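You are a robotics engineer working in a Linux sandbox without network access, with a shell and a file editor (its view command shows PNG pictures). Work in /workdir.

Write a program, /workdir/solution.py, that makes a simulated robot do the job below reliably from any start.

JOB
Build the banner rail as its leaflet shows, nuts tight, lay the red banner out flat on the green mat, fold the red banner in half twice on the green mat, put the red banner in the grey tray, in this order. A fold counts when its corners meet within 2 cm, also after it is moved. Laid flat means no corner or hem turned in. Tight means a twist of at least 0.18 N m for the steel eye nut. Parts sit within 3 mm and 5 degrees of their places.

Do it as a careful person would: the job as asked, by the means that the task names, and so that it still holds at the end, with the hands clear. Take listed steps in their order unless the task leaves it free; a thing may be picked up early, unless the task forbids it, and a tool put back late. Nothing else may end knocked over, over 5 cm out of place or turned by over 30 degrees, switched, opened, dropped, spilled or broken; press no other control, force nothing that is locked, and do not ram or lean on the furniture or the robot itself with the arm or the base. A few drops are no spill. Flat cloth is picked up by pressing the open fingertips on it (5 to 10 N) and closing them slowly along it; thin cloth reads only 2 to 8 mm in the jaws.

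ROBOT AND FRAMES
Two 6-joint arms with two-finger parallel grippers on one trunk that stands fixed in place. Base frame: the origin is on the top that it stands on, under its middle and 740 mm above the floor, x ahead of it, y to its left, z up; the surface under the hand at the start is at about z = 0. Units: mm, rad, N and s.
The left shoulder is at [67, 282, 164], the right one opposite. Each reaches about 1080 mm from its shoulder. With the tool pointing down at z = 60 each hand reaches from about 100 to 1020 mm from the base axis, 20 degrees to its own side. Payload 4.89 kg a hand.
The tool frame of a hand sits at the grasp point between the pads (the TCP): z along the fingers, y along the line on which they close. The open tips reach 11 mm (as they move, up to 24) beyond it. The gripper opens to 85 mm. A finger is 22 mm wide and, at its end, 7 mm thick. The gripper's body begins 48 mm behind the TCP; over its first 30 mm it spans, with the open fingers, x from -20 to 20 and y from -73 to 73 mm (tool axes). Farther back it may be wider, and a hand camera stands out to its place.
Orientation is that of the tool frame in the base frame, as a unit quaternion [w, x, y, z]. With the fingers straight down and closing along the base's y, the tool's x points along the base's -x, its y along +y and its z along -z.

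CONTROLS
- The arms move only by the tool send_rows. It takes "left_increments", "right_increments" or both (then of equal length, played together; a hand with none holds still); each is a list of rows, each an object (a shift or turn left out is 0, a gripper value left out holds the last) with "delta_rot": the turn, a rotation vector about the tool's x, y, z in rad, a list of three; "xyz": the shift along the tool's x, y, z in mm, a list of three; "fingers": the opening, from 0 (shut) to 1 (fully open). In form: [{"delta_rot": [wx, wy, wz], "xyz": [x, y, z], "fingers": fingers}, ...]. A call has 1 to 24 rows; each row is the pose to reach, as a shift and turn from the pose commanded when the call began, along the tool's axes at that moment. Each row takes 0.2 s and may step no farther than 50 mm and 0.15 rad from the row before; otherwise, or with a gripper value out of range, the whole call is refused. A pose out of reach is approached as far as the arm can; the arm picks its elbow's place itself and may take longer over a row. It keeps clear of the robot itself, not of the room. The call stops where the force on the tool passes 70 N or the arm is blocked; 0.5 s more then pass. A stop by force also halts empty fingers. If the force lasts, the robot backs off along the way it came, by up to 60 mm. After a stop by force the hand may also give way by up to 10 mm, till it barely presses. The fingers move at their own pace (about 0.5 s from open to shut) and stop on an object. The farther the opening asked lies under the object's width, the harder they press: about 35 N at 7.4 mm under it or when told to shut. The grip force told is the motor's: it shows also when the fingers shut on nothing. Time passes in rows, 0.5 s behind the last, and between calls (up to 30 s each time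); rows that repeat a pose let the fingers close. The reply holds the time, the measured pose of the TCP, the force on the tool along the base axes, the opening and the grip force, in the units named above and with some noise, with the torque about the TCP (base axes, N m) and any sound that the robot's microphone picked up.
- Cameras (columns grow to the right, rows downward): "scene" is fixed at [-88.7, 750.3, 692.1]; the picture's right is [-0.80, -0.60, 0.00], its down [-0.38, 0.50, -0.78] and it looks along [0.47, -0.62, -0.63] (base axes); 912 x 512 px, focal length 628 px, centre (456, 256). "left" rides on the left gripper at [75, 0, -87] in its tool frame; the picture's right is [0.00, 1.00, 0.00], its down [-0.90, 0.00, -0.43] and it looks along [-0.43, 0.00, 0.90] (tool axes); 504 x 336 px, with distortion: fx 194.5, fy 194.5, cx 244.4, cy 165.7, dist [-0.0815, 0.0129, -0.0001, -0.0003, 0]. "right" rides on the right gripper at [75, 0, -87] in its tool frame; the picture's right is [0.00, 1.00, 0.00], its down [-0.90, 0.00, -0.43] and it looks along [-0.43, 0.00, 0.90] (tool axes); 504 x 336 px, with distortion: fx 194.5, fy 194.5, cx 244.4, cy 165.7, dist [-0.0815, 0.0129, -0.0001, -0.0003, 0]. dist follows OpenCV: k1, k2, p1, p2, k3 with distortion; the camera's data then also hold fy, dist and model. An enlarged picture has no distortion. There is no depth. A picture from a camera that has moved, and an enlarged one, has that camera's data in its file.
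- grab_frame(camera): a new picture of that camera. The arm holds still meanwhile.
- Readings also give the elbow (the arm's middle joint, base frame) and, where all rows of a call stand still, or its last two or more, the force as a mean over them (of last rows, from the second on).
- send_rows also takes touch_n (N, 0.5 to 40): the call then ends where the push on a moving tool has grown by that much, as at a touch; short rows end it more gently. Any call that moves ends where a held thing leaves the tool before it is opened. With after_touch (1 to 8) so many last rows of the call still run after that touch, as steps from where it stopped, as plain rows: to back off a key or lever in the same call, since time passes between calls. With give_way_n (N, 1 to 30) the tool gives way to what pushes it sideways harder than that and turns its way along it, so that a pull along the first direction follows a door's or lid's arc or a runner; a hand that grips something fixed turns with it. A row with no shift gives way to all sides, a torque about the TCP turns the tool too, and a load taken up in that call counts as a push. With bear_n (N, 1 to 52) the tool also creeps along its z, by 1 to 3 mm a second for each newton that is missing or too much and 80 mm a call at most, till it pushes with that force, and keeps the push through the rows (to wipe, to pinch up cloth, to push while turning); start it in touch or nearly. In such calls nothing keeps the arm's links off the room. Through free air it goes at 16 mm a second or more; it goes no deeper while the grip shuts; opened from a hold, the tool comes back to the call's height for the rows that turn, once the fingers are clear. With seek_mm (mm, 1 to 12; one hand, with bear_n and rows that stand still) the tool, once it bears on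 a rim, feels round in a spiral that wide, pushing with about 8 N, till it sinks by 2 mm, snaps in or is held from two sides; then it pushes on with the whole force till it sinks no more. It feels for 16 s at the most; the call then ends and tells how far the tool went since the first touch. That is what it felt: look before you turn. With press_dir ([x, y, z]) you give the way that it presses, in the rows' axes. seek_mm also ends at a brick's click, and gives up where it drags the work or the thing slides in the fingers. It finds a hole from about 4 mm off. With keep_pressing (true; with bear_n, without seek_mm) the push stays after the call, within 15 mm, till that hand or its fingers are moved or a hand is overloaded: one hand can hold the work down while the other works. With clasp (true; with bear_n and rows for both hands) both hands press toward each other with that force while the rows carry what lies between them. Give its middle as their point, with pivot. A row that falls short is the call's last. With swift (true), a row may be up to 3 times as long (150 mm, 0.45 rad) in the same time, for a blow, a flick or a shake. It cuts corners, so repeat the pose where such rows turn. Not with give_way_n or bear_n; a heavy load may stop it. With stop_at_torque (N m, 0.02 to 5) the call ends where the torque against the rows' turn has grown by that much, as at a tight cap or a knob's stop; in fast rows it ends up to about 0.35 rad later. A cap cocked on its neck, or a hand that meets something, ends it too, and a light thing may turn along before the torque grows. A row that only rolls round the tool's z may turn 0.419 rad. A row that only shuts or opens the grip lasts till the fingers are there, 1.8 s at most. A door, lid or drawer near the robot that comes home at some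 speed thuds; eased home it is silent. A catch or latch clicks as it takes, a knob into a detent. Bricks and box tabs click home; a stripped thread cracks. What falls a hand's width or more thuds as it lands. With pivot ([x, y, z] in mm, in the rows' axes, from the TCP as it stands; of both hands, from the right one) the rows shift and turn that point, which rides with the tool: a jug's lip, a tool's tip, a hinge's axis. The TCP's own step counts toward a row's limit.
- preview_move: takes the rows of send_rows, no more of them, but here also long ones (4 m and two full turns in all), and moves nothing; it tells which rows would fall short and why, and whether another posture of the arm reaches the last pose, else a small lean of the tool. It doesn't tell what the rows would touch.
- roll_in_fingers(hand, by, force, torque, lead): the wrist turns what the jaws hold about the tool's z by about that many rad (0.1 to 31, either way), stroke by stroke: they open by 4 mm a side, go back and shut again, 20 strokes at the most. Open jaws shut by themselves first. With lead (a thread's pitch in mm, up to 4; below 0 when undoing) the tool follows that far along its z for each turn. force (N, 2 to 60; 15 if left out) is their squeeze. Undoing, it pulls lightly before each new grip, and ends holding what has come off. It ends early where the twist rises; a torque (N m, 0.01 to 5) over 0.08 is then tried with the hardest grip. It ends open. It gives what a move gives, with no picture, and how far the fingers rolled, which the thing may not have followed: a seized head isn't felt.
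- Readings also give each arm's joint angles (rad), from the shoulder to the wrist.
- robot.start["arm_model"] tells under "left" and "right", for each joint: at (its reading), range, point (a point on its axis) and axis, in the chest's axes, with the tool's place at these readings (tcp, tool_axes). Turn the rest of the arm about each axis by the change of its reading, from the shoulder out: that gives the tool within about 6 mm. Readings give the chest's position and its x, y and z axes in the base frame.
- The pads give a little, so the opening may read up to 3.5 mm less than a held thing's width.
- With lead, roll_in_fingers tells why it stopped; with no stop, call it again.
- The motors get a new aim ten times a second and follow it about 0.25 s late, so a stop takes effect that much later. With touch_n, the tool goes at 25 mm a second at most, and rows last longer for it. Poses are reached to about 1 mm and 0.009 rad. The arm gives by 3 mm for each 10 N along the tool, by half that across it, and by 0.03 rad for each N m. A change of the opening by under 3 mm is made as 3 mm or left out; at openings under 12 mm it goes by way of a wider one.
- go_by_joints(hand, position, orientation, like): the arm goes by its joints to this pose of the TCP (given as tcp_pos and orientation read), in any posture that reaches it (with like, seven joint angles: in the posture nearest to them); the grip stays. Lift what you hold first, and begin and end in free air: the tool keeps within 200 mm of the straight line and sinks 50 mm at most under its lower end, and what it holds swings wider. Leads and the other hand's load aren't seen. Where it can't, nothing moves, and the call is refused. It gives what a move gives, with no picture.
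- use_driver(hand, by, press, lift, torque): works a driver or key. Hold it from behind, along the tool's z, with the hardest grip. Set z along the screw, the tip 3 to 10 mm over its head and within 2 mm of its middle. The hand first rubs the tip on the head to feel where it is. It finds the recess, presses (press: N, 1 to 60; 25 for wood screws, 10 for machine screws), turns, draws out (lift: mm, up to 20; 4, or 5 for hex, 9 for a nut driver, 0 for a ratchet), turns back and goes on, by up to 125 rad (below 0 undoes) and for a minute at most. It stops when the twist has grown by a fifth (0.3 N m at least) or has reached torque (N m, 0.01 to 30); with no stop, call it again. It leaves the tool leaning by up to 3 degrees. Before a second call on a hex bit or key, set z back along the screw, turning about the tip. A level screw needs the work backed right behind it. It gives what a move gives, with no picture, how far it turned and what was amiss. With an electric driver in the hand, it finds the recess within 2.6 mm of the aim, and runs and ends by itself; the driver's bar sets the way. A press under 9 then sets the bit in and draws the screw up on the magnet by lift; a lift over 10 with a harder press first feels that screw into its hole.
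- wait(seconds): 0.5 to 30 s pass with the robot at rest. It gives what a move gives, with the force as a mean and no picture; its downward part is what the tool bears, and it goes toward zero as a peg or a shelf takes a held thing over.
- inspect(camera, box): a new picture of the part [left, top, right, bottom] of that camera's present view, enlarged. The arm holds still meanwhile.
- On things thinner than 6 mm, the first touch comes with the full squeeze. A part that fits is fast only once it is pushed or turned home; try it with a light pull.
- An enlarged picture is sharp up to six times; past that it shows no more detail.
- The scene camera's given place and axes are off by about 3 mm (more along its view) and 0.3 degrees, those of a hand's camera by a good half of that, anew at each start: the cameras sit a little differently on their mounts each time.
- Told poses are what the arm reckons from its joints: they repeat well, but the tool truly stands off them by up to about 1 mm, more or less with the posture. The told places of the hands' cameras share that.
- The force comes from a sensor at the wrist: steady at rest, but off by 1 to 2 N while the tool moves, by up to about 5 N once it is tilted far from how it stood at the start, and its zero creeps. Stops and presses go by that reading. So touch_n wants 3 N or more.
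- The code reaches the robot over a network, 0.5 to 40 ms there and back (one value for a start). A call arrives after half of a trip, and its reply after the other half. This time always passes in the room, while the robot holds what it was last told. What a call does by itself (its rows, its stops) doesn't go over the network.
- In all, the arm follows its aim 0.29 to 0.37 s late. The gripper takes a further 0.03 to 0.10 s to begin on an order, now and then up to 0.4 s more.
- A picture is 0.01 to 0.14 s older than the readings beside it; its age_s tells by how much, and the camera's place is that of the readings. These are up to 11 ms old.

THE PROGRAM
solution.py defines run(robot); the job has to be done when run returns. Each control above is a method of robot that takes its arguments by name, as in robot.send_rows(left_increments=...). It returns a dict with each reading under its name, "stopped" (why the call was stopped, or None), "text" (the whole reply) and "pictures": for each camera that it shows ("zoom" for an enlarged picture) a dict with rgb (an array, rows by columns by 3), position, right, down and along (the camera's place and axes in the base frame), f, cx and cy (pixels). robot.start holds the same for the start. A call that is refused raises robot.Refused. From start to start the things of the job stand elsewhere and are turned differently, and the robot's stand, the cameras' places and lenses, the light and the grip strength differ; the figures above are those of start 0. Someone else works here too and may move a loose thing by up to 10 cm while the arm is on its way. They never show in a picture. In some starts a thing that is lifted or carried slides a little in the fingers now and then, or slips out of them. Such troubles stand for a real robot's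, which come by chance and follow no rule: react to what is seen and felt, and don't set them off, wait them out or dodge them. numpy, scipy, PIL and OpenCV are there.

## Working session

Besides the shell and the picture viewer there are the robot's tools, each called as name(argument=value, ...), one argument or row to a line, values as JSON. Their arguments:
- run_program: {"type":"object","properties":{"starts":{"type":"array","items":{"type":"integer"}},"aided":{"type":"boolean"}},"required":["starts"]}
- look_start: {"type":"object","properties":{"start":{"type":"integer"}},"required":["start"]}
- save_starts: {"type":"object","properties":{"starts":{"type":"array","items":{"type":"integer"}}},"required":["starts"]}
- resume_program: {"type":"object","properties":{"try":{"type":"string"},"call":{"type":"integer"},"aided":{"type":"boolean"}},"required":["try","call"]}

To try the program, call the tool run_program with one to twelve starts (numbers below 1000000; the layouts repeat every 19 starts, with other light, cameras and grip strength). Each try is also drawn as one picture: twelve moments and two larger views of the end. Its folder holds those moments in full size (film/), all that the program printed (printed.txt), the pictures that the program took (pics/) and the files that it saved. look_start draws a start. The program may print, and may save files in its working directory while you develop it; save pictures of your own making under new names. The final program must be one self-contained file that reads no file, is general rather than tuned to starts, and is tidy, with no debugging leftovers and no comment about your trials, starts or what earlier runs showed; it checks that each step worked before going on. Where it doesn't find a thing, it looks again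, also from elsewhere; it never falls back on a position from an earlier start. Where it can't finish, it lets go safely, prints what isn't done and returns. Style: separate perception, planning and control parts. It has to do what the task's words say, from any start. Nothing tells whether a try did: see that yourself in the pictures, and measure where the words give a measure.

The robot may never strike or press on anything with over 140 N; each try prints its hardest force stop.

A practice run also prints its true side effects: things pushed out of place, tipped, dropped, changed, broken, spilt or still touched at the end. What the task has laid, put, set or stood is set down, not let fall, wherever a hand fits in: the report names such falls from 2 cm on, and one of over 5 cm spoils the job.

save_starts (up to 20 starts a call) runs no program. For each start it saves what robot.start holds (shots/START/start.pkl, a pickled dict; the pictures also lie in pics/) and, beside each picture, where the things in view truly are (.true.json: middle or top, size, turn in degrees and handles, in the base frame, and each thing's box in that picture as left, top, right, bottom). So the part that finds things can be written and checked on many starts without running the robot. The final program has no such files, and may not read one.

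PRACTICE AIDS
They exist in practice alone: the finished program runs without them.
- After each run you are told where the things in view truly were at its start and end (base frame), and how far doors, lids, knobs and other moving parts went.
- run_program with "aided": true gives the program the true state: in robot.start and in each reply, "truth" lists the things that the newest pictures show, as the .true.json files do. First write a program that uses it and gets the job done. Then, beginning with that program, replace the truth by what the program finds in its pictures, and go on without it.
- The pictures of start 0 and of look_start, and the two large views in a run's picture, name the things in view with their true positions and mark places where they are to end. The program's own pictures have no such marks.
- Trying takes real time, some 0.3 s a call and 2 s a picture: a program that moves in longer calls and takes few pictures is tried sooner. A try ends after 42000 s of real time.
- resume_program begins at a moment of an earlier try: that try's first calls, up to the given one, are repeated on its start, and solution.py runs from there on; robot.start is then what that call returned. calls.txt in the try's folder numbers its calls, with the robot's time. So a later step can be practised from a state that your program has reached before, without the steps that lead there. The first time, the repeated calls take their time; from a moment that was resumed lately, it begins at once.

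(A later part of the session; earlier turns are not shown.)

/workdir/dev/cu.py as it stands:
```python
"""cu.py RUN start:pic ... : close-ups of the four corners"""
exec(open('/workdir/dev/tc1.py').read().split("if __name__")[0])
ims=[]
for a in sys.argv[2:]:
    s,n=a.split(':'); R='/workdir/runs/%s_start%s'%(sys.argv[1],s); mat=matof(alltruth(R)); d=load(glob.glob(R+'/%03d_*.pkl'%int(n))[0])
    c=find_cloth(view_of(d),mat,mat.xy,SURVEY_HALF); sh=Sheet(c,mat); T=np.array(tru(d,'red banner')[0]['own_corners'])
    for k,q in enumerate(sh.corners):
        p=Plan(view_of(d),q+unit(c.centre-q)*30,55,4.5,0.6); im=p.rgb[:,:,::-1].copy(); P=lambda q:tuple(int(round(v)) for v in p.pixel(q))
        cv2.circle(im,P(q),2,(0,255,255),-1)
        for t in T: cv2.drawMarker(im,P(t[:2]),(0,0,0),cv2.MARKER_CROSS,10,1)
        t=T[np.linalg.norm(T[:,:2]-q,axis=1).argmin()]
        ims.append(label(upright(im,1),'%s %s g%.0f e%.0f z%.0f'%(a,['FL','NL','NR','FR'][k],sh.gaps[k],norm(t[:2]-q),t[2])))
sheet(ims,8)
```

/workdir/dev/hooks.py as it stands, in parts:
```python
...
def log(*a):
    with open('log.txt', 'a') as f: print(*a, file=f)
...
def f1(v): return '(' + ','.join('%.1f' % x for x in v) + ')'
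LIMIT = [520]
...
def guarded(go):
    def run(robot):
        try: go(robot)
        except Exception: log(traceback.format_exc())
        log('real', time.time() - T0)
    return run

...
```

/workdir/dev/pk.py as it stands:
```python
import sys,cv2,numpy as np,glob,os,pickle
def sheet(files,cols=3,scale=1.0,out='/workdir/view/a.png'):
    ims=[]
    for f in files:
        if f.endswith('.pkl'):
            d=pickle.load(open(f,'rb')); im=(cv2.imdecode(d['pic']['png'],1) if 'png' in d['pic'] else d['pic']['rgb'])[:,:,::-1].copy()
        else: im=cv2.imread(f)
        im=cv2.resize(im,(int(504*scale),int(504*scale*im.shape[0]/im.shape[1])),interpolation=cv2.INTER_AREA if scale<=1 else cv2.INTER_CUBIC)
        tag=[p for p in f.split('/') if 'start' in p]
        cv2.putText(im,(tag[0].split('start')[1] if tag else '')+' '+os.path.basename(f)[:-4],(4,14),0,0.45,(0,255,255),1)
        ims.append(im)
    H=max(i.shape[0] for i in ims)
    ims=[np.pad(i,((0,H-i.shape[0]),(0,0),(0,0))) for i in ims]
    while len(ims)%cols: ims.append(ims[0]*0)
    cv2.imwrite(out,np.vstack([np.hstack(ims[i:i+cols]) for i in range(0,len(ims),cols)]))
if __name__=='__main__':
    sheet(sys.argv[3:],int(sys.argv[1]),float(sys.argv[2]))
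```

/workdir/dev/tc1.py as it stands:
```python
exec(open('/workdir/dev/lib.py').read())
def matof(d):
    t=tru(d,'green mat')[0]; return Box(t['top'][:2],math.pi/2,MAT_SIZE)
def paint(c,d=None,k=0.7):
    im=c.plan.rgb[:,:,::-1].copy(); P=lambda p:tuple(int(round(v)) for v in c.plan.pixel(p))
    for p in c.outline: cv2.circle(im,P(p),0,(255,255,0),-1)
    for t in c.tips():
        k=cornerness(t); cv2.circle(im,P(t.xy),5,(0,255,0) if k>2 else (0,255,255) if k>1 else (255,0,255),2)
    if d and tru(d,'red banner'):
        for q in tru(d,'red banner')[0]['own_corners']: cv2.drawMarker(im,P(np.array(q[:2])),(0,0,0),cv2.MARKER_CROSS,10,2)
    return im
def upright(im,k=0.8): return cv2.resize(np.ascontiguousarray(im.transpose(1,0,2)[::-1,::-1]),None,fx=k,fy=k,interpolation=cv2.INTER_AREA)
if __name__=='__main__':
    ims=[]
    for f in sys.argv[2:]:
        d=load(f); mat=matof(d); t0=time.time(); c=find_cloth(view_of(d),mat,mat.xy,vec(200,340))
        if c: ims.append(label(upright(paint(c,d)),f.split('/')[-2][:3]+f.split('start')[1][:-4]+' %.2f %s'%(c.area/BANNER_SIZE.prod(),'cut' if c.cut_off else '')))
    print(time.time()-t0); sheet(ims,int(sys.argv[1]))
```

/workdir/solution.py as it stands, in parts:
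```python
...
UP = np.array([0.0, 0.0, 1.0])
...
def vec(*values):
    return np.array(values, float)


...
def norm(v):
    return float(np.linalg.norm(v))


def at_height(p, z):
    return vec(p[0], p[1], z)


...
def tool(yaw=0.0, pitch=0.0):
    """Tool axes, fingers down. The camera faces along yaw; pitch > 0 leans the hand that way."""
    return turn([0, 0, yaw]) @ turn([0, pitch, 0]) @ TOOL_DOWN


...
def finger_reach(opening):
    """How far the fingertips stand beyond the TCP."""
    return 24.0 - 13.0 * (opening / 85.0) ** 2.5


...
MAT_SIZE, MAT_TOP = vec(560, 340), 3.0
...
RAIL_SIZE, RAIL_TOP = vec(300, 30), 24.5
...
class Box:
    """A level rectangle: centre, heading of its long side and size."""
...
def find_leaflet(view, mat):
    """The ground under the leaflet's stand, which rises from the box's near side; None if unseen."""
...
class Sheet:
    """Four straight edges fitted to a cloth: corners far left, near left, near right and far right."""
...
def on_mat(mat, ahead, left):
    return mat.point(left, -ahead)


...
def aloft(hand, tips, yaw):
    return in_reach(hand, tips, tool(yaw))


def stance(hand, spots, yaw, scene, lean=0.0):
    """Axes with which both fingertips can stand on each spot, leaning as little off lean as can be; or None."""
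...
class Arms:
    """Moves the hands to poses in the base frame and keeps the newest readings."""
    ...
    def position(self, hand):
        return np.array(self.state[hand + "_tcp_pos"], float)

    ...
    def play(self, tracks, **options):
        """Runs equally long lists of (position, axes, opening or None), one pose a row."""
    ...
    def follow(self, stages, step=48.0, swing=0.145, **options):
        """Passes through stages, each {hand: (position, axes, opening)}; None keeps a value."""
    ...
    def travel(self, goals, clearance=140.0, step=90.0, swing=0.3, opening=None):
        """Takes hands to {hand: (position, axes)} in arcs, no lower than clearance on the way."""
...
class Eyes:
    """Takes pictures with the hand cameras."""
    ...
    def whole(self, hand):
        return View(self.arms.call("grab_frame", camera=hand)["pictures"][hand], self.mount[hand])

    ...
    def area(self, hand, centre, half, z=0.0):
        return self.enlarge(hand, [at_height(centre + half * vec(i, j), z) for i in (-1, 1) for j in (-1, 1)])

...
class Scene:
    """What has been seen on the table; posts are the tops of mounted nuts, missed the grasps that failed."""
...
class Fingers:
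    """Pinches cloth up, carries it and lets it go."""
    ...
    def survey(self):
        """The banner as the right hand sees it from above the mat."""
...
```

```bash
cd /workdir && cut -c1-230 runs/023_start12/log.txt | head -130
```

```text
1   pic 001___init__
2   pic 002___init__
variant 1
3 1.8 go<run  l(399.7,399.8,329.6) F(0.4,-0.1,-0.4) T0.00 j-0.35 w85.1 r(344.7,0.4,439.7) F(0.4,0.0,-0.1) T0.01 j0.71 w85.1 
4   pic 003_go
5 3.3 survey<spread  l(401.7,289.3,280.1) F(0.9,0.9,-0.4) T-0.02 j-0.01 w46.4 r(352.0,-151.4,369.8) F(-0.3,0.1,0.3) T0.02 j0.40 w46.0 
6   pic 004_survey
   C survey (288,-198,4) (391,-157,4) (525,-120,6) (369,-22,29) open 0.23 top 65.0
   = STEP survey area 0.23
   = sheet sides (108.0,133.5,179.9,273.1) gaps (1.0,4.5,8.5,2.5) dents (94.8,73.8,27.3,73.5)
   = pinch [r (492.2,-106.8) in162 yaw1.25]
7 5.3 pinch<pinch  r(491.9,-106.9,104.0) F(-0.8,-0.1,0.3) T0.01 j-0.88 w46.0 
8   pic 005_expect_unmoved
9 6.6 pinch<pinch  r(492.9,-106.8,37.9) F(-0.4,0.2,0.4) T0.00 j-0.88 w46.0 
10 9.8 press_and_stroke<pinch bear_n=7 r(471.6,-99.8,29.0) F(0.6,-0.5,6.0) T0.00 j-0.85 w2.5 
11 10.9 pinch<pinch  r(471.7,-99.8,53.7) F(-0.9,0.2,-0.6) T0.00 j-0.85 w2.5 
   C pinched True (288,-198,4) (391,-157,4) (485,-111,23) (373,-28,18) open 0.21 top 65.0
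   = COR2.0
12 14.7 carry<draw_out  r(371.3,68.3,513.1) F(-0.3,-0.1,-0.1) T0.04 j0.16 w2.5 
13 18.3 carry<draw_out  r(371.6,-391.3,97.6) F(-0.4,-0.2,-0.1) T0.04 j-0.96 w2.5 
14 20.7 look_from_left<take_opposite_corner  l(347.4,-30.7,309.9) F(0.3,0.7,-0.6) T-0.02 j0.75 w46.4 
15   pic 006_look_from_left
   C look (339,35,8) (394,-143,4) (376,-408,69) (405,-221,13) open 0.33 top 90.0
   = tips (438.6,-270.5) k0.4 d155 (422.0,-2.1) k-1.0 d398 (340.2,34.0) k4.3 d432 (320.2,-28.1) k-1.2 d373 (322.6,-213.4) k1.0 d197 (330.9,-270.5) k1.1 d146
   = pinch [l (375.0,8.9) in-24 yaw1.15]
16 23.2 pinch<take_opposite_corner  l(375.6,8.6,104.7) F(0.4,0.5,-0.4) T-0.01 j1.81 w46.4 
17   pic 007_expect_unmoved
18 24.5 pinch<take_opposite_corner  l(374.8,8.1,33.5) F(0.7,0.8,0.3) T-0.01 j1.81 w46.4 
19 27.6 press_and_stroke<pinch bear_n=7 l(396.3,-0.7,28.6) F(-0.7,1.1,8.5) T-0.02 j1.80 w8.7 
20 28.8 pinch<take_opposite_corner  l(395.9,-0.5,53.0) F(0.2,0.9,-0.6) T-0.02 j1.80 w2.5 
   C pinched True (392,15,11) (394,-143,4) (376,-408,69) (405,-222,14) open 0.31 top 90.0
   = OPP
21 31.8 carry<lay  l(221.9,46.1,283.9) F(-0.2,1.0,-0.9) T-0.03 j1.91 w2.5 r(230.5,-343.9,281.4) F(-1.1,1.0,-0.1) T0.04 j-0.65 w2.5 
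22 33.0 carry<tauten  l(222.2,55.8,283.9) F(0.1,0.5,-0.4) T0.02 j1.89 w2.5 r(230.8,-354.5,281.2) F(-1.2,0.7,-0.5) T0.08 j-0.70 w2.5 
23 34.2 carry<tauten  l(221.1,65.7,283.7) F(0.9,-0.4,-0.9) T-0.02 j1.87 w2.5 r(231.7,-364.3,280.9) F(-0.9,1.0,-0.2) T0.04 j-0.75 w2.5 
24 35.4 carry<tauten  l(222.6,68.9,284.5) F(0.5,-0.2,-0.9) T-0.02 j1.86 w2.5 r(232.0,-368.2,281.7) F(-1.1,1.3,-0.3) T0.02 j-0.78 w2.5 
   C taut 440 (220,85,243) (210,-61,57) (213,-380,246) (259,-244,52) open 0.2 top 278.0
25   pic 008_lay
26 38.4 carry<lay  l(491.9,49.3,33.9) F(0.4,0.7,0.2) T-0.01 j1.55 w2.5 r(492.1,-350.8,33.9) F(-1.0,0.0,0.0) T0.03 j-0.76 w2.5 
   C laid (485,69,4) (260,-58,4) (496,-368,4) (309,-268,9) open 0.58 top 26.0
27 40.8 press_and_stroke<unpinch bear_n=5 l(453.2,69.6,32.2) F(0.2,0.7,-0.8) T-0.02 j1.55 w46.0 
28 41.8 unpinch<by_corners  l(452.0,69.7,92.5) F(0.3,1.0,-0.6) T-0.06 j1.55 w46.0 
29 43.6 look_from_left<take_next_corner  l(347.0,-30.8,309.6) F(0.7,1.2,-0.9) T-0.03 j0.75 w46.0 
30   pic 009_look_from_left
   C look (470,94,5) (257,-63,4) (495,-368,4) (310,-268,9) open 0.61 top 26.0
   = tips (520.6,-370.4) k-2.2 d35 (488.0,100.2) k-0.5 d451 (257.7,-61.9) k4.4 d372 (311.3,-265.8) k2.4 d200
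   = pinch [l (288.4,-92.0) in-56 yaw0.59]
31 45.1 pinch<take_next_corner  l(287.7,-92.7,104.5) F(-0.2,1.1,0.7) T0.00 j1.50 w46.0 
32   pic 010_expect_unmoved
33 46.3 pinch<take_next_corner  l(288.1,-92.9,31.1) F(-0.3,0.6,0.4) T-0.01 j1.50 w46.0 
34 48.9 press_and_stroke<pinch bear_n=7 l(301.1,-112.0,28.8) F(-0.4,2.2,7.1) T-0.01 j1.50 w2.1 
35 50.1 pinch<take_next_corner  l(301.0,-111.8,53.7) F(0.1,0.2,-1.4) T-0.02 j1.50 w2.1 
   C pinched True (425,100,8) (294,-86,8) (496,-368,4) (310,-268,9) open 0.58 top 39.0
   = NXT0
36 53.3 carry<lay  l(534.0,44.0,317.8) F(1.1,0.3,-0.5) T-0.01 j0.45 w2.1 r(534.1,-264.3,318.6) F(-0.7,0.1,-0.3) T0.04 j0.05 w2.5 
37 54.5 carry<tauten  l(534.1,53.3,317.7) F(1.0,0.4,-0.9) T0.01 j0.43 w2.1 r(534.7,-274.1,318.4) F(-0.4,0.1,-0.4) T0.04 j0.03 w2.5 
38 55.7 carry<tauten  l(533.1,60.3,319.1) F(0.3,-6.9,-0.6) T-0.12 j0.42 w2.5 r(533.7,-282.1,319.0) F(-0.6,7.3,-0.5) T0.07 j0.00 w2.5 
   C taut 337 (546,107,69) (540,68,263) (526,-291,279) (570,-315,76) open 0.16 top 311.0
39   pic 011_lay
40 58.9 carry<lay  l(232.1,37.1,32.8) F(1.4,0.6,0.0) T0.01 j0.83 w2.1 r(240.1,-259.1,36.9) F(-0.4,-0.2,0.4) T-0.02 j0.09 w2.5 
   C laid (474,118,4) (243,72,4) (220,-273,6) (490,-317,4) open 0.89 top 33.0
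41 61.3 press_and_stroke<unpinch bear_n=5 l(231.9,80.2,31.3) F(0.8,0.7,-0.3) T-0.02 j0.74 w46.0 r(239.6,-302.5,35.6) F(-0.4,0.6,-0.1) T-0.04 j-0.07 w46.0 
42 62.5 unpinch<lay_by_hem  l(231.8,80.5,91.8) F(0.5,0.8,-0.9) T-0.02 j0.74 w46.0 r(239.2,-302.6,95.8) F(-0.5,0.5,-0.3) T-0.03 j-0.06 w46.0 
43 64.1 survey<spread  l(401.2,288.8,279.9) F(0.7,0.7,-0.9) T-0.03 j-0.01 w46.0 r(352.7,-151.4,369.2) F(-0.3,-0.4,-0.4) T0.00 j0.39 w46.0 
44   pic 012_survey
   C survey (471,109,4) (209,102,4) (210,-328,4) (483,-323,4) open 0.99 top 17.0
   = STEP survey area 1.03
   = sheet sides (435.8,273.1,434.3,275.3) gaps (7.2,5.4,5.5,4.6) dents (3.9,11.1,3.7,2.7)
   = FLAT
   = pinch [l (467.3,-105.5) in-88 yaw0.04] [r (221.3,-115.4) in92 yaw0.04]
45 66.2 pinch<drape  l(476.5,-105.3,102.4) F(0.7,0.9,-0.7) T0.02 j0.71 w50.0 r(211.4,-116.0,103.2) F(-0.6,-0.5,0.3) T0.04 j0.72 w50.0 
46   pic 013_expect_unmoved
47 67.4 pinch<drape  l(469.6,-105.3,29.6) F(1.2,0.5,-0.1) T0.00 j0.72 w50.0 r(218.8,-115.3,30.7) F(-0.7,-0.5,0.1) T0.03 j0.70 w50.0 
48 71.0 press_and_stroke<pinch bear_n=7 l(470.1,-105.7,28.7) F(1.0,1.4,6.9) T0.00 j0.72 w2.5 r(218.9,-115.1,28.8) F(-1.5,-0.8,7.6) T0.06 j0.70 w2.5 
49 72.2 pinch<drape  l(469.5,-105.3,53.1) F(1.1,1.0,-1.6) T-0.04 j0.72 w2.5 r(218.7,-115.2,55.4) F(-0.6,-0.2,-0.7) T0.01 j0.70 w2.5 
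   C pinched True (474,89,4) (201,80,6) (212,-308,4) (485,-298,4) open 0.9 top 48.0
50 77.6 carry<drape  l(502.8,0.6,47.2) F(2.6,2.9,-1.2) T-0.12 j0.29 w2.5 r(250.7,0.6,49.2) F(-2.1,0.8,-1.0) T0.17 j1.11 w2.5 
51 78.5 carry<drape  l(502.4,22.6,30.6) F(3.3,1.5,-1.2) T-0.21 j0.24 w2.5 r(251.4,22.4,32.9) F(-2.4,1.0,-1.3) T0.18 j1.13 w2.5 
52 79.9 drape<first_fold  l(508.9,56.4,80.7) F(2.2,2.5,-2.1) T-0.11 j0.16 w18.4 r(245.5,56.6,82.6) F(-2.3,1.2,-1.3) T0.17 j1.16 w18.4 
53 81.9 survey<go  l(402.0,288.8,279.6) F(0.8,0.2,-0.7) T0.00 j-0.01 w46.4 r(312.8,-340.9,254.8) F(-0.4,-0.1,-0.1) T-0.01 j-0.20 w46.4 
54 83.3 survey<go  l(402.5,289.0,279.4) F(1.0,0.4,-0.6) T-0.02 j-0.01 w46.4 r(351.8,-150.7,370.3) F(-1.1,-0.8,-0.5) T-0.01 j0.41 w46.4 
55   pic 014_survey
   C survey (514,-191,4) (239,-190,4) (236,-189,6) (510,-192,5) open 0.52 top 10.0
   = STEP survey area 0.53
   = sheet sides (216.4,277.9,217.4,281.3) gaps (1.1,1.0,6.1,6.2) dents (0.1,6.0,2.3,2.0)
   = FOLD1
   = pinch [l (376.9,2.5) in-0 yaw-1.58] [r (375.5,-172.4) in180 yaw1.56]
56 85.3 pinch<drape  l(377.1,22.2,99.4) F(0.9,1.5,-0.7) T0.00 j-1.02 w56.4 r(375.6,-191.6,101.2) F(-0.2,-0.9,0.8) T0.01 j-1.42 w56.4 
57   pic 015_expect_unmoved
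58 86.6 pinch<drape  l(377.3,9.8,33.7) F(0.3,1.3,-0.1) T0.00 j-1.00 w56.4 r(375.4,-178.1,35.1) F(-0.2,-0.8,0.5) T0.00 j-1.38 w56.4 
59 91.2 press_and_stroke<pinch bear_n=7 l(377.4,7.1,29.8) F(0.4,0.5,6.9) T-0.04 j-1.00 w3.6 r(376.2,-177.1,31.3) F(0.2,0.3,7.3) T0.00 j-1.38 w4.4 
60 92.4 pinch<drape  l(377.5,7.3,53.8) F(0.7,0.8,-0.6) T-0.03 j-1.00 w3.6 r(376.3,-176.9,57.3) F(0.2,0.1,0.0) T0.02 j-1.38 w4.4 
   C pinched True (487,-190,4) (264,-191,4) (262,-190,5) (469,-194,5) open 0.41 top 54.0
61 96.3 carry<drape  l(465.1,-8.8,31.2) F(3.2,1.7,-1.3) T0.07 j-1.21 w3.6 r(465.3,-192.9,31.7) F(-0.9,0.5,1.2) T-0.12 j-1.51 w4.0 
62 97.7 drape<second_fold  l(499.1,3.2,80.0) F(3.6,2.6,-2.2) T0.08 j-1.24 w18.4 r(498.0,-204.9,80.1) F(-0.9,-0.6,0.5) T-0.14 j-1.53 w18.4 
63 99.8 survey<go  l(401.2,288.8,279.7) F(0.6,0.1,-1.0) T-0.03 j-0.01 w46.4 r(312.7,-339.8,254.4) F(-0.4,0.0,-0.4) T-0.01 j-0.19 w46.0 
64 101.2 survey<go  l(401.7,288.9,279.4) F(0.9,0.4,-0.9) T-0.01 j-0.01 w46.4 r(351.7,-150.4,369.9) F(-0.3,0.0,0.1) T0.00 j0.41 w46.0 
65   pic 016_survey
   C survey (329,-208,4) (328,-206,5) (330,-206,7) (371,-197,4) open 0.26 top 21.0
   = STEP survey area 0.27
   = sheet sides (210.9,145.3,224.6,144.5) gaps (4.3,5.9,7.4,2.1) dents (7.4,6.9,3.3,4.6)
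   = FOLD2
66 103.1 to_tray<go  r(400.1,-520.3,329.8) F(-0.1,0.2,0.1) T0.00 j-0.67 w46.0 
67   pic 017_to_tray
   tray {'name': 'grey tray', 'top': [401.0, -581.0, 4.0], 'size': [214.0, 314.0], 'yaw': -84.0}
   = pinch [r (453.8,-104.6) in178 yaw1.53]
68 105.3 pinch<to_tray  r(453.1,-104.3,101.9) F(-0.6,-0.4,0.3) T0.02 j-1.12 w56.0 
69   pic 018_expect_unmoved
70 106.5 pinch<to_tray  r(453.2,-104.3,35.9) F(-0.3,0.3,0.1) T0.01 j-1.12 w56.0 
71 109.5 press_and_stroke<pinch bear_n=7 r(427.2,-103.0,30.6) F(2.4,-0.1,8.4) T0.03 j-1.10 w3.6 
72 110.7 pinch<to_tray  r(426.7,-103.4,55.8) F(-0.2,-0.1,-0.4) T-0.01 j-1.10 w3.6 
   C pinched True (312,-204,4) (310,-202,5) (323,-203,12) (353,-194,4) open 0.23 top 55.0
73 114.7 carry<to_tray  r(390.9,-484.9,94.0) F(-0.4,0.7,-0.7) T0.01 j-0.71 w3.2 
   C rim (286,-394,4) (289,-392,5) (288,-416,8) (300,-434,4) open 0.2 top 90.0
74   pic 019_to_tray
75 117.2 carry<to_tray  r(409.0,-652.7,39.7) F(-0.6,0.0,0.3) T0.02 j-1.02 w3.2 
   C down (303,-534,7) (304,-532,8) (309,-555,14) (296,-545,5) open 0.24 top 38.0
   C laid (303,-534,7) (304,-532,8) (309,-555,14) (296,-545,5) open 0.24 top 38.0
76 119.5 press_and_stroke<unpinch bear_n=5 r(411.7,-680.6,37.7) F(-0.3,-0.2,-0.1) T-0.01 j-1.05 w56.8 
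77 120.5 unpinch<to_tray  r(411.8,-680.6,97.1) F(-0.4,-0.5,-0.5) T0.00 j-1.05 w56.8 
   C intray (305,-564,7) (305,-561,8) (301,-578,11) (298,-575,5) open 0.25 top 25.0
78 121.9 to_tray<go  r(401.4,-580.9,304.1) F(-0.4,-0.3,-0.3) T0.01 j-0.80 w56.8 
79   pic 020_to_tray
   C END (305,-564,7) (305,-561,8) (301,-578,11) (298,-575,5) open 0.25 top 25.0
DONE
real 1920.0250010490417
```

```bash
cd /workdir && grep -n -A8 "^93 " runs/023_start11/log.txt | cut -c1-220; python dev/cu.py 023 11:24 11:27 10:29 14:15 15:12 14:12; sed -n 1,119p src/40_grasps.py | grep -n "def \|^[A-Z_]* =" ; cat src/24_find.py | sed -n 1,75p
```

```text
150:93 153.4 survey<spread  l(398.2,340.5,279.8) F(0.0,-0.6,1.0) T0.01 j-0.17 w46.0 r(349.3,-100.8,369.3) F(-0.1,-0.6,0.4) T0.01 j0.52 w46.4 
151-94   pic 024_survey
152-   C survey (223,-269,8) (489,-265,4) (478,171,4) (231,129,4) open 0.96 top 15.0
153-   = STEP survey area 1.02
154-   = sheet sides (434.2,278.1,417.0,275.8) gaps (10.3,14.6,1.3,11.3) dents (9.7,4.9,10.2,6.9)
155-   = pinch [l (473.0,131.6) in-83 yaw0.12] [r (484.0,-222.0) in86 yaw-0.07]
156-95 155.4 pinch<pinch  l(437.8,127.7,97.0) F(-0.2,-0.5,-0.9) T0.00 j0.57 w46.0 r(484.1,-222.9,104.0) F(0.2,-0.1,0.5) T0.00 j0.22 w46.4 
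157-96   pic 025_expect_unmoved
158-97 157.5 pinch<pinch  l(460.5,131.0,33.5) F(0.3,0.0,-0.8) T-0.03 j0.54 w46.0 r(484.6,-222.3,31.0) F(0.6,-0.6,0.5) T0.01 j0.22 w46.4 
6:HAND_CORNERS = np.array([(x, s * y, z) for s in (-1, 1) for x, y, z in (
12:HOLDS = {"strip": [Hold(0, 7, 0, 28, 42, 2)],
19:def fingertip_corners(opening):
24:def leaflet_clearance(leaflet, position, axes, opening=50.0):
35:def plan_route(hand, start, goal, clearance, leaflet):
47:def leaned(axes, towards, angle):
51:def reach_margin(hand, position, axes):
60:    def __init__(self, part, hold, hand, yaw, towards=0.0, lean=0.0):
69:    def renewed(self, part):
74:    def is_plain(self):
77:    def resembles(self, grasp):
82:def grasp_cost(grasp, scene):
96:def leans_for(part, hand, yaw):
107:def grasp_options(part, scene):


class Box:
    """A level rectangle: centre, heading of its long side and size."""

    def __init__(self, xy, angle, size):
        self.xy, self.angle, self.size = np.asarray(xy, float), angle, np.asarray(size, float)
        self.basis = np.array([direction(angle), across(direction(angle))])

    def point(self, along, side=0.0):
        return self.xy + vec(along, side) @ self.basis

    def local(self, points):
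        return (np.asarray(points, float)[..., :2] - self.xy) @ self.basis.T

    def outside(self, points):
        """How far the points lie outside; below 0 within."""
        return (np.abs(self.local(points)) - self.size / 2).max(-1)


def box_round(plan, mask):
    (x, y), size, degrees = cv2.minAreaRect(np.argwhere(mask)[:, ::-1].astype(np.float32))
    angle = heading(plan.basis[0]) + math.radians(degrees) + (math.pi / 2 if size[0] < size[1] else 0)
    return Box(plan.point((x, y)), wrap(angle, math.pi), (vec(max(size), min(size)) + 1) * plan.pitch)


def find_mat(views):
    plans = [Plan(view, vec(380, 0), vec(450, 700), MAT_TOP, 2.0) for view in views]
    green = np.any([plan.seen & (plan.colours()[0] < -0.4) for plan in plans], 0)
    green = largest(morph(morph(green, cv2.MORPH_CLOSE, 2), cv2.MORPH_OPEN, 3))
    if green.any():
        box = box_round(plans[0], green)
        if np.abs(box.size - MAT_SIZE).max() < 25:
            return Box(box.xy, wrap(box.angle - math.pi / 2, math.pi) + math.pi / 2, MAT_SIZE)
    return None


def find_leaflet(view, mat):
    """The ground under the leaflet's stand, which rises from the box's near side; None if unseen."""
    plan = Plan(view, mat.xy + vec(250, 250), vec(200, 400), 0.0, 2.0)
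    hues, grey, light = plan.colours()
    paper = morph(plan.seen & (grey > 0.5) & (light > 0.2) & (np.abs(hues) < 0.3), cv2.MORPH_CLOSE, 4)
    paper = largest(morph(paper, cv2.MORPH_OPEN, 11))
    rows = np.flatnonzero(paper.any(1))
    if len(rows) < 60:
        return None
    front = plan.point(np.c_[paper.argmax(1)[rows], rows])
    front = front[front[:, 0] < np.percentile(front[:, 0], 30) + 15]
    dx, dy, x, y = cv2.fitLine(front.astype(np.float32), cv2.DIST_L1, 0, 0.01, 0.01).ravel()
    edge = Box((x, y), wrap(math.atan2(dy, dx) - math.pi / 2, math.pi) + math.pi / 2, (0, 0))
    span = edge.local(front)[:, 0]
    return Box(edge.point((span.max() + span.min()) / 2, -LEAFLET_DEPTH / 2), edge.angle,
               (np.ptp(span) + 20, LEAFLET_DEPTH))


def find_bar(views, z, size, bright):
    """The best match for a long grey bar, bright or dark, whose top lies at this height."""
    pitch, total, count = 2.5, 0.0, 0.0
    for view in views:
        plan = Plan(view, vec(330, 150), 560, z, pitch)
        hues, grey, light = plan.colours()
        match = np.clip(2.5 * grey - 0.9, 0, 1) * (np.abs(hues) < 0.3) * ((light > 0.22) == bright)
        total, count = total + match * plan.seen, count + plan.seen
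    image = np.where(count > 0, total / np.maximum(count, 1), 0.5).astype(np.float32)
    middle, (length, width) = image.shape[0] // 2, np.round(size / pitch).astype(int)
    best = (0.0, None)
    for degrees in np.arange(-90, 90, 1.5):
        spin = cv2.getRotationMatrix2D((middle, middle), degrees, 1)
        turned = cv2.warpAffine(image, spin, image.shape)
        flank, gap = cv2.blur(turned, (length + 1, 3)), width // 2 + 5
        scores = cv2.blur(turned, (length + 1, width | 1)) - np.maximum(np.roll(flank, gap, 0), np.roll(flank, -gap, 0))
        if scores.max() > best[0]:
            xy = plan.point(cv2.invertAffineTransform(spin) @ np.r_[peak(scores), 1])
            best = (scores.max(), Box(xy, math.radians(degrees), size))
    return best[1] if best[0] > 0.5 else None
```

View /workdir/view/a.png

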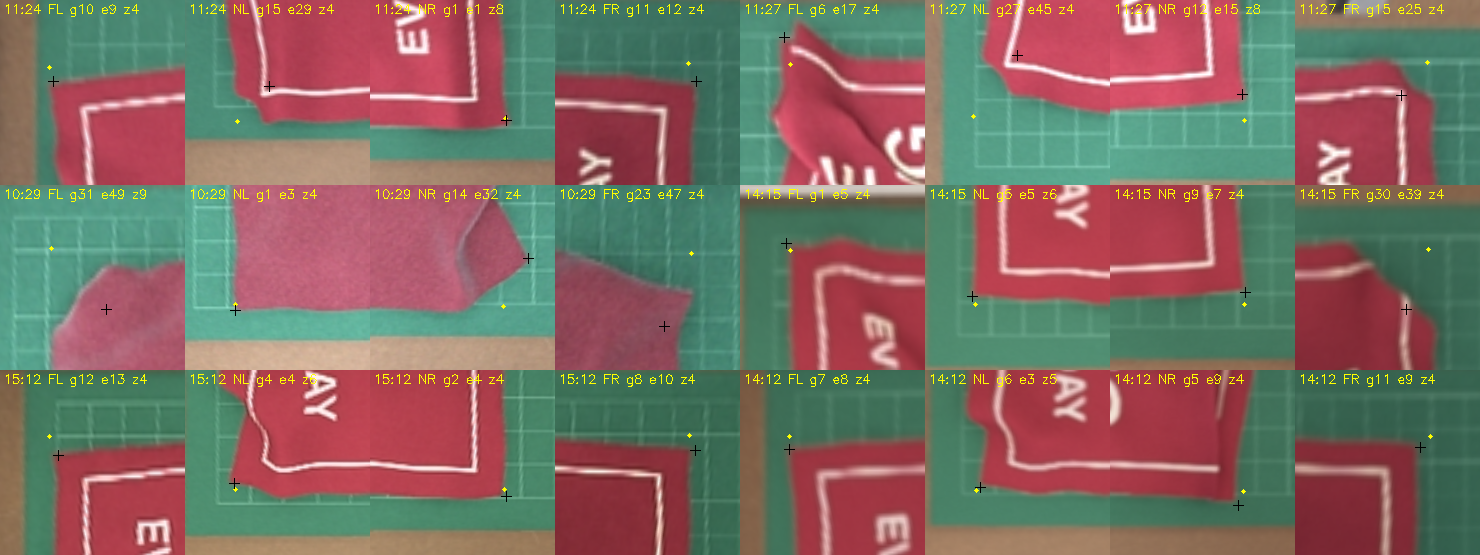

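```bash
cd /workdir && cat > dev/glib.py <<'E'
def banner():
    for t in TRUTH.get('now', []):
        if t['name']=='red banner': return t
def corners(): return np.array(banner()['own_corners'],float)
def logc(tag):
    t=banner()
    if t: log('   C',tag,*[f1(c).replace('.0','') for c in t['own_corners']],'open',t['lies_open'],'top',t['top_z'])
def setup(robot):
    arms=Arms(robot); eyes=Eyes(arms); scene=Scene()
    eyes.whole('right')
    t=[t for t in TRUTH['now'] if t['name']=='green mat'][0]
    scene.mat=mat=Box(t['top'][:2],math.pi/2,MAT_SIZE)
    scene.leaflet=arms.leaflet=find_leaflet(eyes.whole('right'),mat)
    scene.rail=Box(on_mat(mat,0,335),0,RAIL_SIZE)
    return arms,eyes,scene,Fingers(arms,eyes,scene)
E
cat > dev/g1.py <<'E'
def slide(arms,scene,moves,force=4.0,opening=0,pace=12):
    over,low,ax={}, {}, {}
    for hand,(a,b,yaw) in moves.items():
        axes=ax[hand]=stance(hand,[a,b],yaw,scene)
        c=at_height(a,MAT_TOP)-finger_reach(opening)*axes[:,2]
        over[hand]=(c-50*axes[:,2],axes); low[hand]=(c-(6+11*abs(axes[2,0]))*axes[:,2],)
    arms.travel(over,90,opening=opening); arms.follow([low],step=30)
    n=max(math.ceil(norm(b-a)/pace) for a,b,_ in moves.values())
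    arms.play({h:[(arms.aim[h][0],ax[h],None)]*5+[(arms.aim[h][0]+at_height(b-a,0)*k/n,ax[h],None) for k in range(1,n+1)] for h,(a,b,_) in moves.items()},bear_n=force)
    logc('slid')
    arms.follow([{h:(arms.position(h)+40*UP,) for h in moves}],step=30)
def go(robot):
    arms,eyes,scene,fingers=setup(robot); mat=scene.mat; log(mat.xy)
    sh=Sheet(fingers.survey(),mat); logc('s0'); fl,nl,nr,fr=sh.corners
    arms.travel({'right':(at_height(on_mat(mat,0,-230),200),tool(0))},200)
    out=vec(-1,0); d=(nl[0]+20)-(mat.xy[0]-170-12)
    a=nl+vec(42,-30); slide(arms,scene,{'left':(a,a+out*d,0)})
    arms.travel({'left':aloft('left',at_height(nl+vec(30,0),130),0)},90); eyes.area('left',nl,70); logc('out')
    a=corners()[2][:2]+vec(-30,-30); slide(arms,scene,{'left':(a,a-out*(d+5),0)})
    arms.travel({'left':aloft('left',at_height(nl+vec(30,0),130),0)},90); eyes.area('left',nl,70); logc('in')
    sh=Sheet(fingers.survey(),mat); logc('s1'); log(sh.gaps,sh.sides)
LIMIT[0]=1000
run=guarded(go)
E
cat dev/build.sh; cat > dev/bg.sh <<'E'
#!/bin/sh
cd /workdir; cat src/*.py dev/hooks.py dev/glib.py dev/$1.py > solution.py; python -m py_compile solution.py
E
chmod +x dev/bg.sh; dev/bg.sh g1
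```

```text
#!/bin/sh
cd /workdir; extra=""; for n in "$@"; do extra="$extra dev/$n.py"; done
cat src/*.py dev/hooks.py $extra > solution.py && python -c "import ast;ast.parse(open('solution.py').read())"
```

resume_program(
  try="023_start11",
  call=93,
  aided=true,
)

```text
start 11: the program ran to its end; ended at 164 s after 13 calls; force stops 0; side effects: none; picture: runs/024_start11/film.png
truly, at the start (base frame, mm): black clamp strip middle [342.0, 320.0, 5.0], turned 4.0 degrees; white nylon spacer middle [219.0, 421.0, 5.0], turned -105.0 degrees; white nylon spacer middle [376.0, 406.0, 5.0], turned -48.0 degrees; steel eye nut middle [328.0, 385.0, 8.0], turned 74.0 degrees; steel eye nut middle [450.0, 418.0, 8.0], turned -160.0 degrees; red banner middle [399.0, -164.0, 27.0], its own corners [[323.0, -252.0, 4.0], [410.0, -221.0, 4.0], [537.0, -193.0, 4.0], [370.0, -95.0, 33.0]], 21% lying open; green mat top [372.0, -100.0, 3.0], turned -90.0 degrees; grey tray top [443.0, -546.0, 4.0], turned -91.0 degrees; banner rail leaflet middle [644.0, 200.0, 133.0], turned -90.0 degrees; banner rail middle [372.0, 235.0, 29.0], turned 0.0 degrees
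truly, at the end (base frame, mm): black clamp strip middle [342.0, 320.0, 5.0], turned 4.0 degrees; white nylon spacer middle [219.0, 421.0, 5.0], turned -105.0 degrees; white nylon spacer middle [376.0, 406.0, 5.0], turned -48.0 degrees; steel eye nut middle [328.0, 385.0, 8.0], turned 74.0 degrees; steel eye nut middle [450.0, 418.0, 8.0], turned -160.0 degrees; red banner middle [345.0, -50.0, 5.0], its own corners [[223.0, -269.0, 9.0], [495.0, -253.0, 4.0], [457.0, 182.0, 4.0], [204.0, 134.0, 4.0]], 98% lying open; green mat top [372.0, -100.0, 3.0], turned -90.0 degrees; grey tray top [443.0, -546.0, 4.0], turned -91.0 degrees; banner rail middle [372.0, 235.0, 29.0], turned 0.0 degrees; grey tray middle [443.0, -546.0, 18.0], turned -91.0 degrees; banner rail leaflet middle [644.0, 200.0, 133.0], turned -90.0 degrees
```

```bash
cd /workdir; R=$(ls -d runs/* | tail -1); echo $R; cut -c1-200 $R/log.txt; python dev/pk.py 2 1 $R/*survey.pkl $R/*go.pkl
```

```text
runs/024_start11
1   pic 001___init__
2   pic 002___init__
3   pic 003_setup
4   pic 004_setup
[ 372. -100.]
5 155.2 survey<go  l(402.4,340.0,280.2) F(-0.3,-0.2,-0.2) T0.00 j-0.15 w46.0 r(352.1,-100.0,370.3) F(-0.1,-0.9,0.1) T0.01 j0.52 w46.4 
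6   pic 005_survey
   C s0 (223,-269,8) (489,-265,4) (478,171,4) (231,129,4) open 0.96 top 15.0
7 156.8 go<run  r(371.6,-329.7,200.0) F(0.2,-0.7,-0.1) T0.00 j-0.14 w46.4 
8 158.4 slide<go  l(250.8,118.6,76.2) F(-0.1,-0.6,0.8) T0.00 j0.63 w0.0 
9 159.4 slide<go  l(251.1,118.2,32.3) F(0.5,-0.8,0.8) T0.01 j0.62 w0.0 
10 161.8 slide<go bear_n=4 l(211.8,118.3,28.0) F(1.6,0.0,3.8) T0.01 j0.70 w0.0 
   C slid (223,-269,9) (495,-253,4) (457,182,4) (203,134,4) open 0.98 top 16.0
11 162.8 slide<go  l(210.9,119.1,68.8) F(-0.5,-0.3,-0.5) T0.00 j0.70 w0.0 
12 163.8 go<run  l(238.3,148.3,155.1) F(0.3,-0.1,0.2) T-0.02 j0.57 w0.0 
13   pic 006_go
   C out (223,-269,9) (495,-253,4) (457,182,4) (204,134,4) open 0.98 top 16.0
Traceback (most recent call last):
  File "solution.py", line 2024, in run
    try: go(robot)
         ~~^^^^^^^
  File "solution.py", line 2065, in go
    a=corners()[2][:2]+vec(-30,-30); slide(arms,scene,{'left':(a,a-out*(d+5),0)})
                                     ~~~~~^^^^^^^^^^^^^^^^^^^^^^^^^^^^^^^^^^^^^^^
  File "solution.py", line 2051, in slide
    c=at_height(a,MAT_TOP)-finger_reach(opening)*axes[:,2]
                                                 ~~~~^^^^^
TypeError: 'NoneType' object is not subscriptable

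real 2599.9089522361755
```

View /workdir/view/a.png

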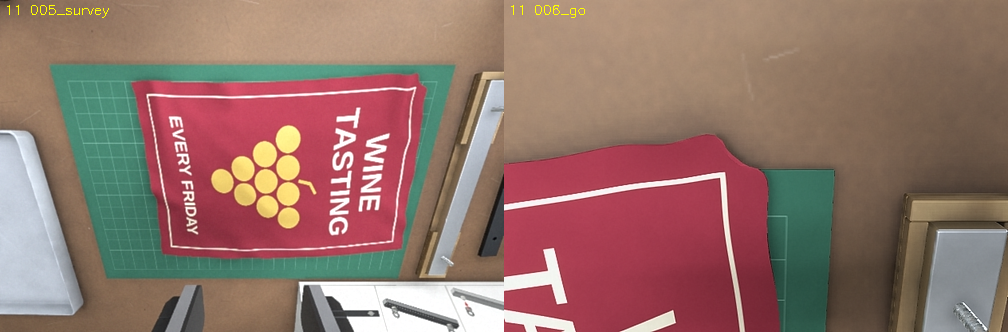

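```bash
cd /workdir; sed -n 1,58p src/40_grasps.py; python - <<'E'
import re
s=open('dev/g1.py').read()
s=s.replace("axes=ax[hand]=stance(hand,[a,b],yaw,scene)","axes=ax[hand]=next(x for x in (stance(hand,[a,b],yaw+k,scene) for k in (0,-1.57,1.57,-0.8,0.8)) if x is not None)")
s=s.replace("(mat.xy[0]-170-12)","(mat.xy[0]-170-22)").replace("a=nl+vec(42,-30)","a=nl+vec(50,-30)").replace("vec(-30,-30)","vec(-45,-35)")
open('dev/g1.py','w').write(s)
E
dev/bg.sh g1
```

```text
# ======================================================================================
# Planning: routes, and grasps for the rigid parts
# ======================================================================================

HAND_CORNERS = np.array([(x, s * y, z) for s in (-1, 1) for x, y, z in (
    (20, 73, -48), (-20, 73, -48), (100, 25, -70), (45, 45, -110), (-45, 45, -110))], float)

# A way to hold a part: where along it and how high, the hand's turn to it, the width there, the
# opening with which the fingers come down, and how far their tips stay above the floor.
Hold = namedtuple("Hold", "offset height turn width opening tips")
HOLDS = {"strip": [Hold(0, 7, 0, 28, 42, 2)],
         "flat spacer": [Hold(0, 7, 0, 18, 30, 2)],
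         "tipped spacer": [Hold(0, 7, 0, 18, 30, 2)],
         "lying nut": [Hold(-16.5, 12, 0, 22, 31, 2), Hold(10, 6, 0, 28.6, 37, 1.2), Hold(1, 4, math.pi / 2, 40, 48, 0.6)],
         "standing nut": [Hold(0, EYE_HEIGHT, 0, 6, 24, 17)]}


def fingertip_corners(opening):
    return np.array([(x, s * (opening / 2 + y), finger_reach(opening))
                     for s in (-1, 1) for x in (-11, 0, 11) for y in (0, 7)], float)


def leaflet_clearance(leaflet, position, axes, opening=50.0):
    """How far the hand stays from the leaflet's slope."""
    if leaflet is None:
        return 100.0
    points = position + np.vstack([HAND_CORNERS, fingertip_corners(opening)]) @ axes.T
    along, side = leaflet.local(points).T
    slope = LEAFLET_SLOPE * np.minimum(LEAFLET_DEPTH / 2 - side, LEAFLET_DEPTH)
    over = (points[:, 2] - slope) / math.hypot(1, LEAFLET_SLOPE)
    return float(np.maximum(over, np.abs(along) - leaflet.size[0] / 2).min())


def plan_route(hand, start, goal, clearance, leaflet):
    """Poses from start to goal: up and away from the other arm's base, round the own one, and down."""
    ends = []
    for p, r in (start, goal):
        away = p[:2] - ARM_BASE[other(hand)]
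        gate = ARM_BASE[other(hand)] + unit(away) * max(norm(away), 230.0)
        ends.append((at_height(gate if p[2] < clearance else p, max(p[2], clearance)), r))
    swing = [ends[0]] + swing_path(hand, *ends)
    lifted = [(p + UP * 1.7 * max(0.0, 25 - leaflet_clearance(leaflet, p, r)), r) for p, r in swing]
    return [start] + lifted + [goal]


def leaned(axes, towards, angle):
    return turn(at_height(across(direction(towards)), 0) * angle) @ axes


def reach_margin(hand, position, axes):
    """How far a pose lies within the ring round the arm's base in which the wrist can be."""
    radius = norm((position - WRIST_TO_TCP * axes[:, 2])[:2] - ARM_BASE[hand])
    return min(radius - 268.0, 903.0 - radius)


class Grasp:
    """A way to take a part: yaw is the hand's heading before it leans by lean toward the heading towards."""
```

resume_program(
  try="023_start11",
  call=93,
  aided=true,
)

```text
start 11: the program ran to its end; ended at 174 s after 21 calls; force stops 0; side effects: none; picture: runs/025_start11/film.png
truly, at the start (base frame, mm): black clamp strip middle [342.0, 320.0, 5.0], turned 4.0 degrees; white nylon spacer middle [219.0, 421.0, 5.0], turned -105.0 degrees; white nylon spacer middle [376.0, 406.0, 5.0], turned -48.0 degrees; steel eye nut middle [328.0, 385.0, 8.0], turned 74.0 degrees; steel eye nut middle [450.0, 418.0, 8.0], turned -160.0 degrees; red banner middle [399.0, -164.0, 27.0], its own corners [[323.0, -252.0, 4.0], [410.0, -221.0, 4.0], [537.0, -193.0, 4.0], [370.0, -95.0, 33.0]], 21% lying open; green mat top [372.0, -100.0, 3.0], turned -90.0 degrees; grey tray top [443.0, -546.0, 4.0], turned -91.0 degrees; banner rail leaflet middle [644.0, 200.0, 133.0], turned -90.0 degrees; banner rail middle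 [372.0, 235.0, 29.0], turned 0.0 degrees
truly, at the end (base frame, mm): black clamp strip middle [342.0, 320.0, 5.0], turned 4.0 degrees; white nylon spacer middle [219.0, 421.0, 5.0], turned -105.0 degrees; white nylon spacer middle [376.0, 406.0, 5.0], turned -48.0 degrees; steel eye nut middle [328.0, 385.0, 8.0], turned 74.0 degrees; steel eye nut middle [450.0, 418.0, 8.0], turned -160.0 degrees; red banner middle [344.0, -47.0, 5.0], its own corners [[224.0, -271.0, 9.0], [496.0, -247.0, 4.0], [459.0, 186.0, 4.0], [200.0, 135.0, 1.0]], 98% lying open; green mat top [372.0, -100.0, 3.0], turned -90.0 degrees; grey tray top [443.0, -546.0, 4.0], turned -91.0 degrees; banner rail middle [372.0, 235.0, 29.0], turned 0.0 degrees; banner rail leaflet middle [644.0, 200.0, 133.0], turned -90.0 degrees
```

```bash
cd /workdir; R=$(ls -d runs/* | tail -1); echo $R; cut -c1-200 $R/log.txt; python dev/pk.py 2 1 $R/*go.pkl $R/*survey.pkl
```

```text
runs/025_start11
1   pic 001___init__
2   pic 002___init__
3   pic 003_setup
4   pic 004_setup
[ 372. -100.]
5 155.2 survey<go  l(401.7,340.6,280.1) F(-0.3,-0.7,0.1) T0.00 j-0.16 w46.0 r(352.3,-99.7,370.4) F(0.0,-0.9,0.4) T-0.01 j0.52 w46.4 
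6   pic 005_survey
   C s0 (223,-269,8) (489,-265,4) (478,171,4) (231,129,4) open 0.96 top 15.0
7 156.8 go<run  r(371.3,-329.7,199.9) F(-0.2,-0.6,0.4) T0.00 j-0.14 w46.4 
8 158.4 slide<go  l(259.2,118.4,76.5) F(0.0,-0.7,1.4) T-0.01 j0.62 w0.0 
9 159.4 slide<go  l(258.6,118.8,32.5) F(0.1,-0.8,1.2) T0.01 j0.61 w0.0 
10 162.0 slide<go bear_n=4 l(209.9,118.7,27.8) F(1.3,0.1,3.7) T0.00 j0.70 w0.0 
   C slid (224,-271,9) (496,-248,4) (446,186,3) (195,132,1) open 0.98 top 17.0
11 163.0 slide<go  l(209.3,119.4,68.2) F(0.4,-0.1,-0.3) T-0.02 j0.70 w0.0 
12 164.0 go<run  l(238.4,148.9,154.8) F(0.6,-1.1,0.7) T-0.01 j0.56 w0.0 
13   pic 006_go
   C out (224,-271,9) (496,-247,4) (446,186,3) (195,132,1) open 0.98 top 17.0
14 166.1 slide<go  l(401.1,151.3,77.1) F(0.0,-0.4,0.9) T0.00 j-1.22 w0.0 
15 167.1 slide<go  l(401.0,152.0,32.7) F(0.1,-0.1,0.8) T0.00 j-1.22 w0.0 
16 169.6 slide<go bear_n=4 l(455.5,152.3,27.7) F(-1.7,-0.1,3.6) T-0.01 j-1.26 w0.0 
   C slid (224,-271,9) (496,-247,4) (459,187,4) (200,135,1) open 0.98 top 15.0
17 170.6 slide<go  l(454.8,153.1,68.1) F(0.2,-0.4,-0.2) T0.00 j-1.26 w0.0 
18 172.6 go<run  l(239.1,147.8,154.4) F(-0.3,-0.7,0.2) T-0.01 j0.57 w0.0 
19   pic 007_go
   C in (224,-271,9) (496,-247,4) (459,186,4) (200,135,1) open 0.98 top 15.0
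20 174.4 survey<go  l(401.3,340.6,280.3) F(-0.3,-0.6,-0.1) T0.00 j-0.16 w46.4 r(351.9,-99.3,369.6) F(0.1,-1.1,0.0) T0.01 j0.53 w46.4 
21   pic 008_survey
   C s1 (224,-271,9) (496,-247,4) (459,186,4) (200,135,1) open 0.98 top 15.0
[np.float64(6.028506587906267), np.float64(9.474635161450937), np.float64(1.9342302664329234), np.float64(4.670117626906092)] [437.77146682 278.95802622 428.91035965 271.25147749]
real 196.3289439678192
```

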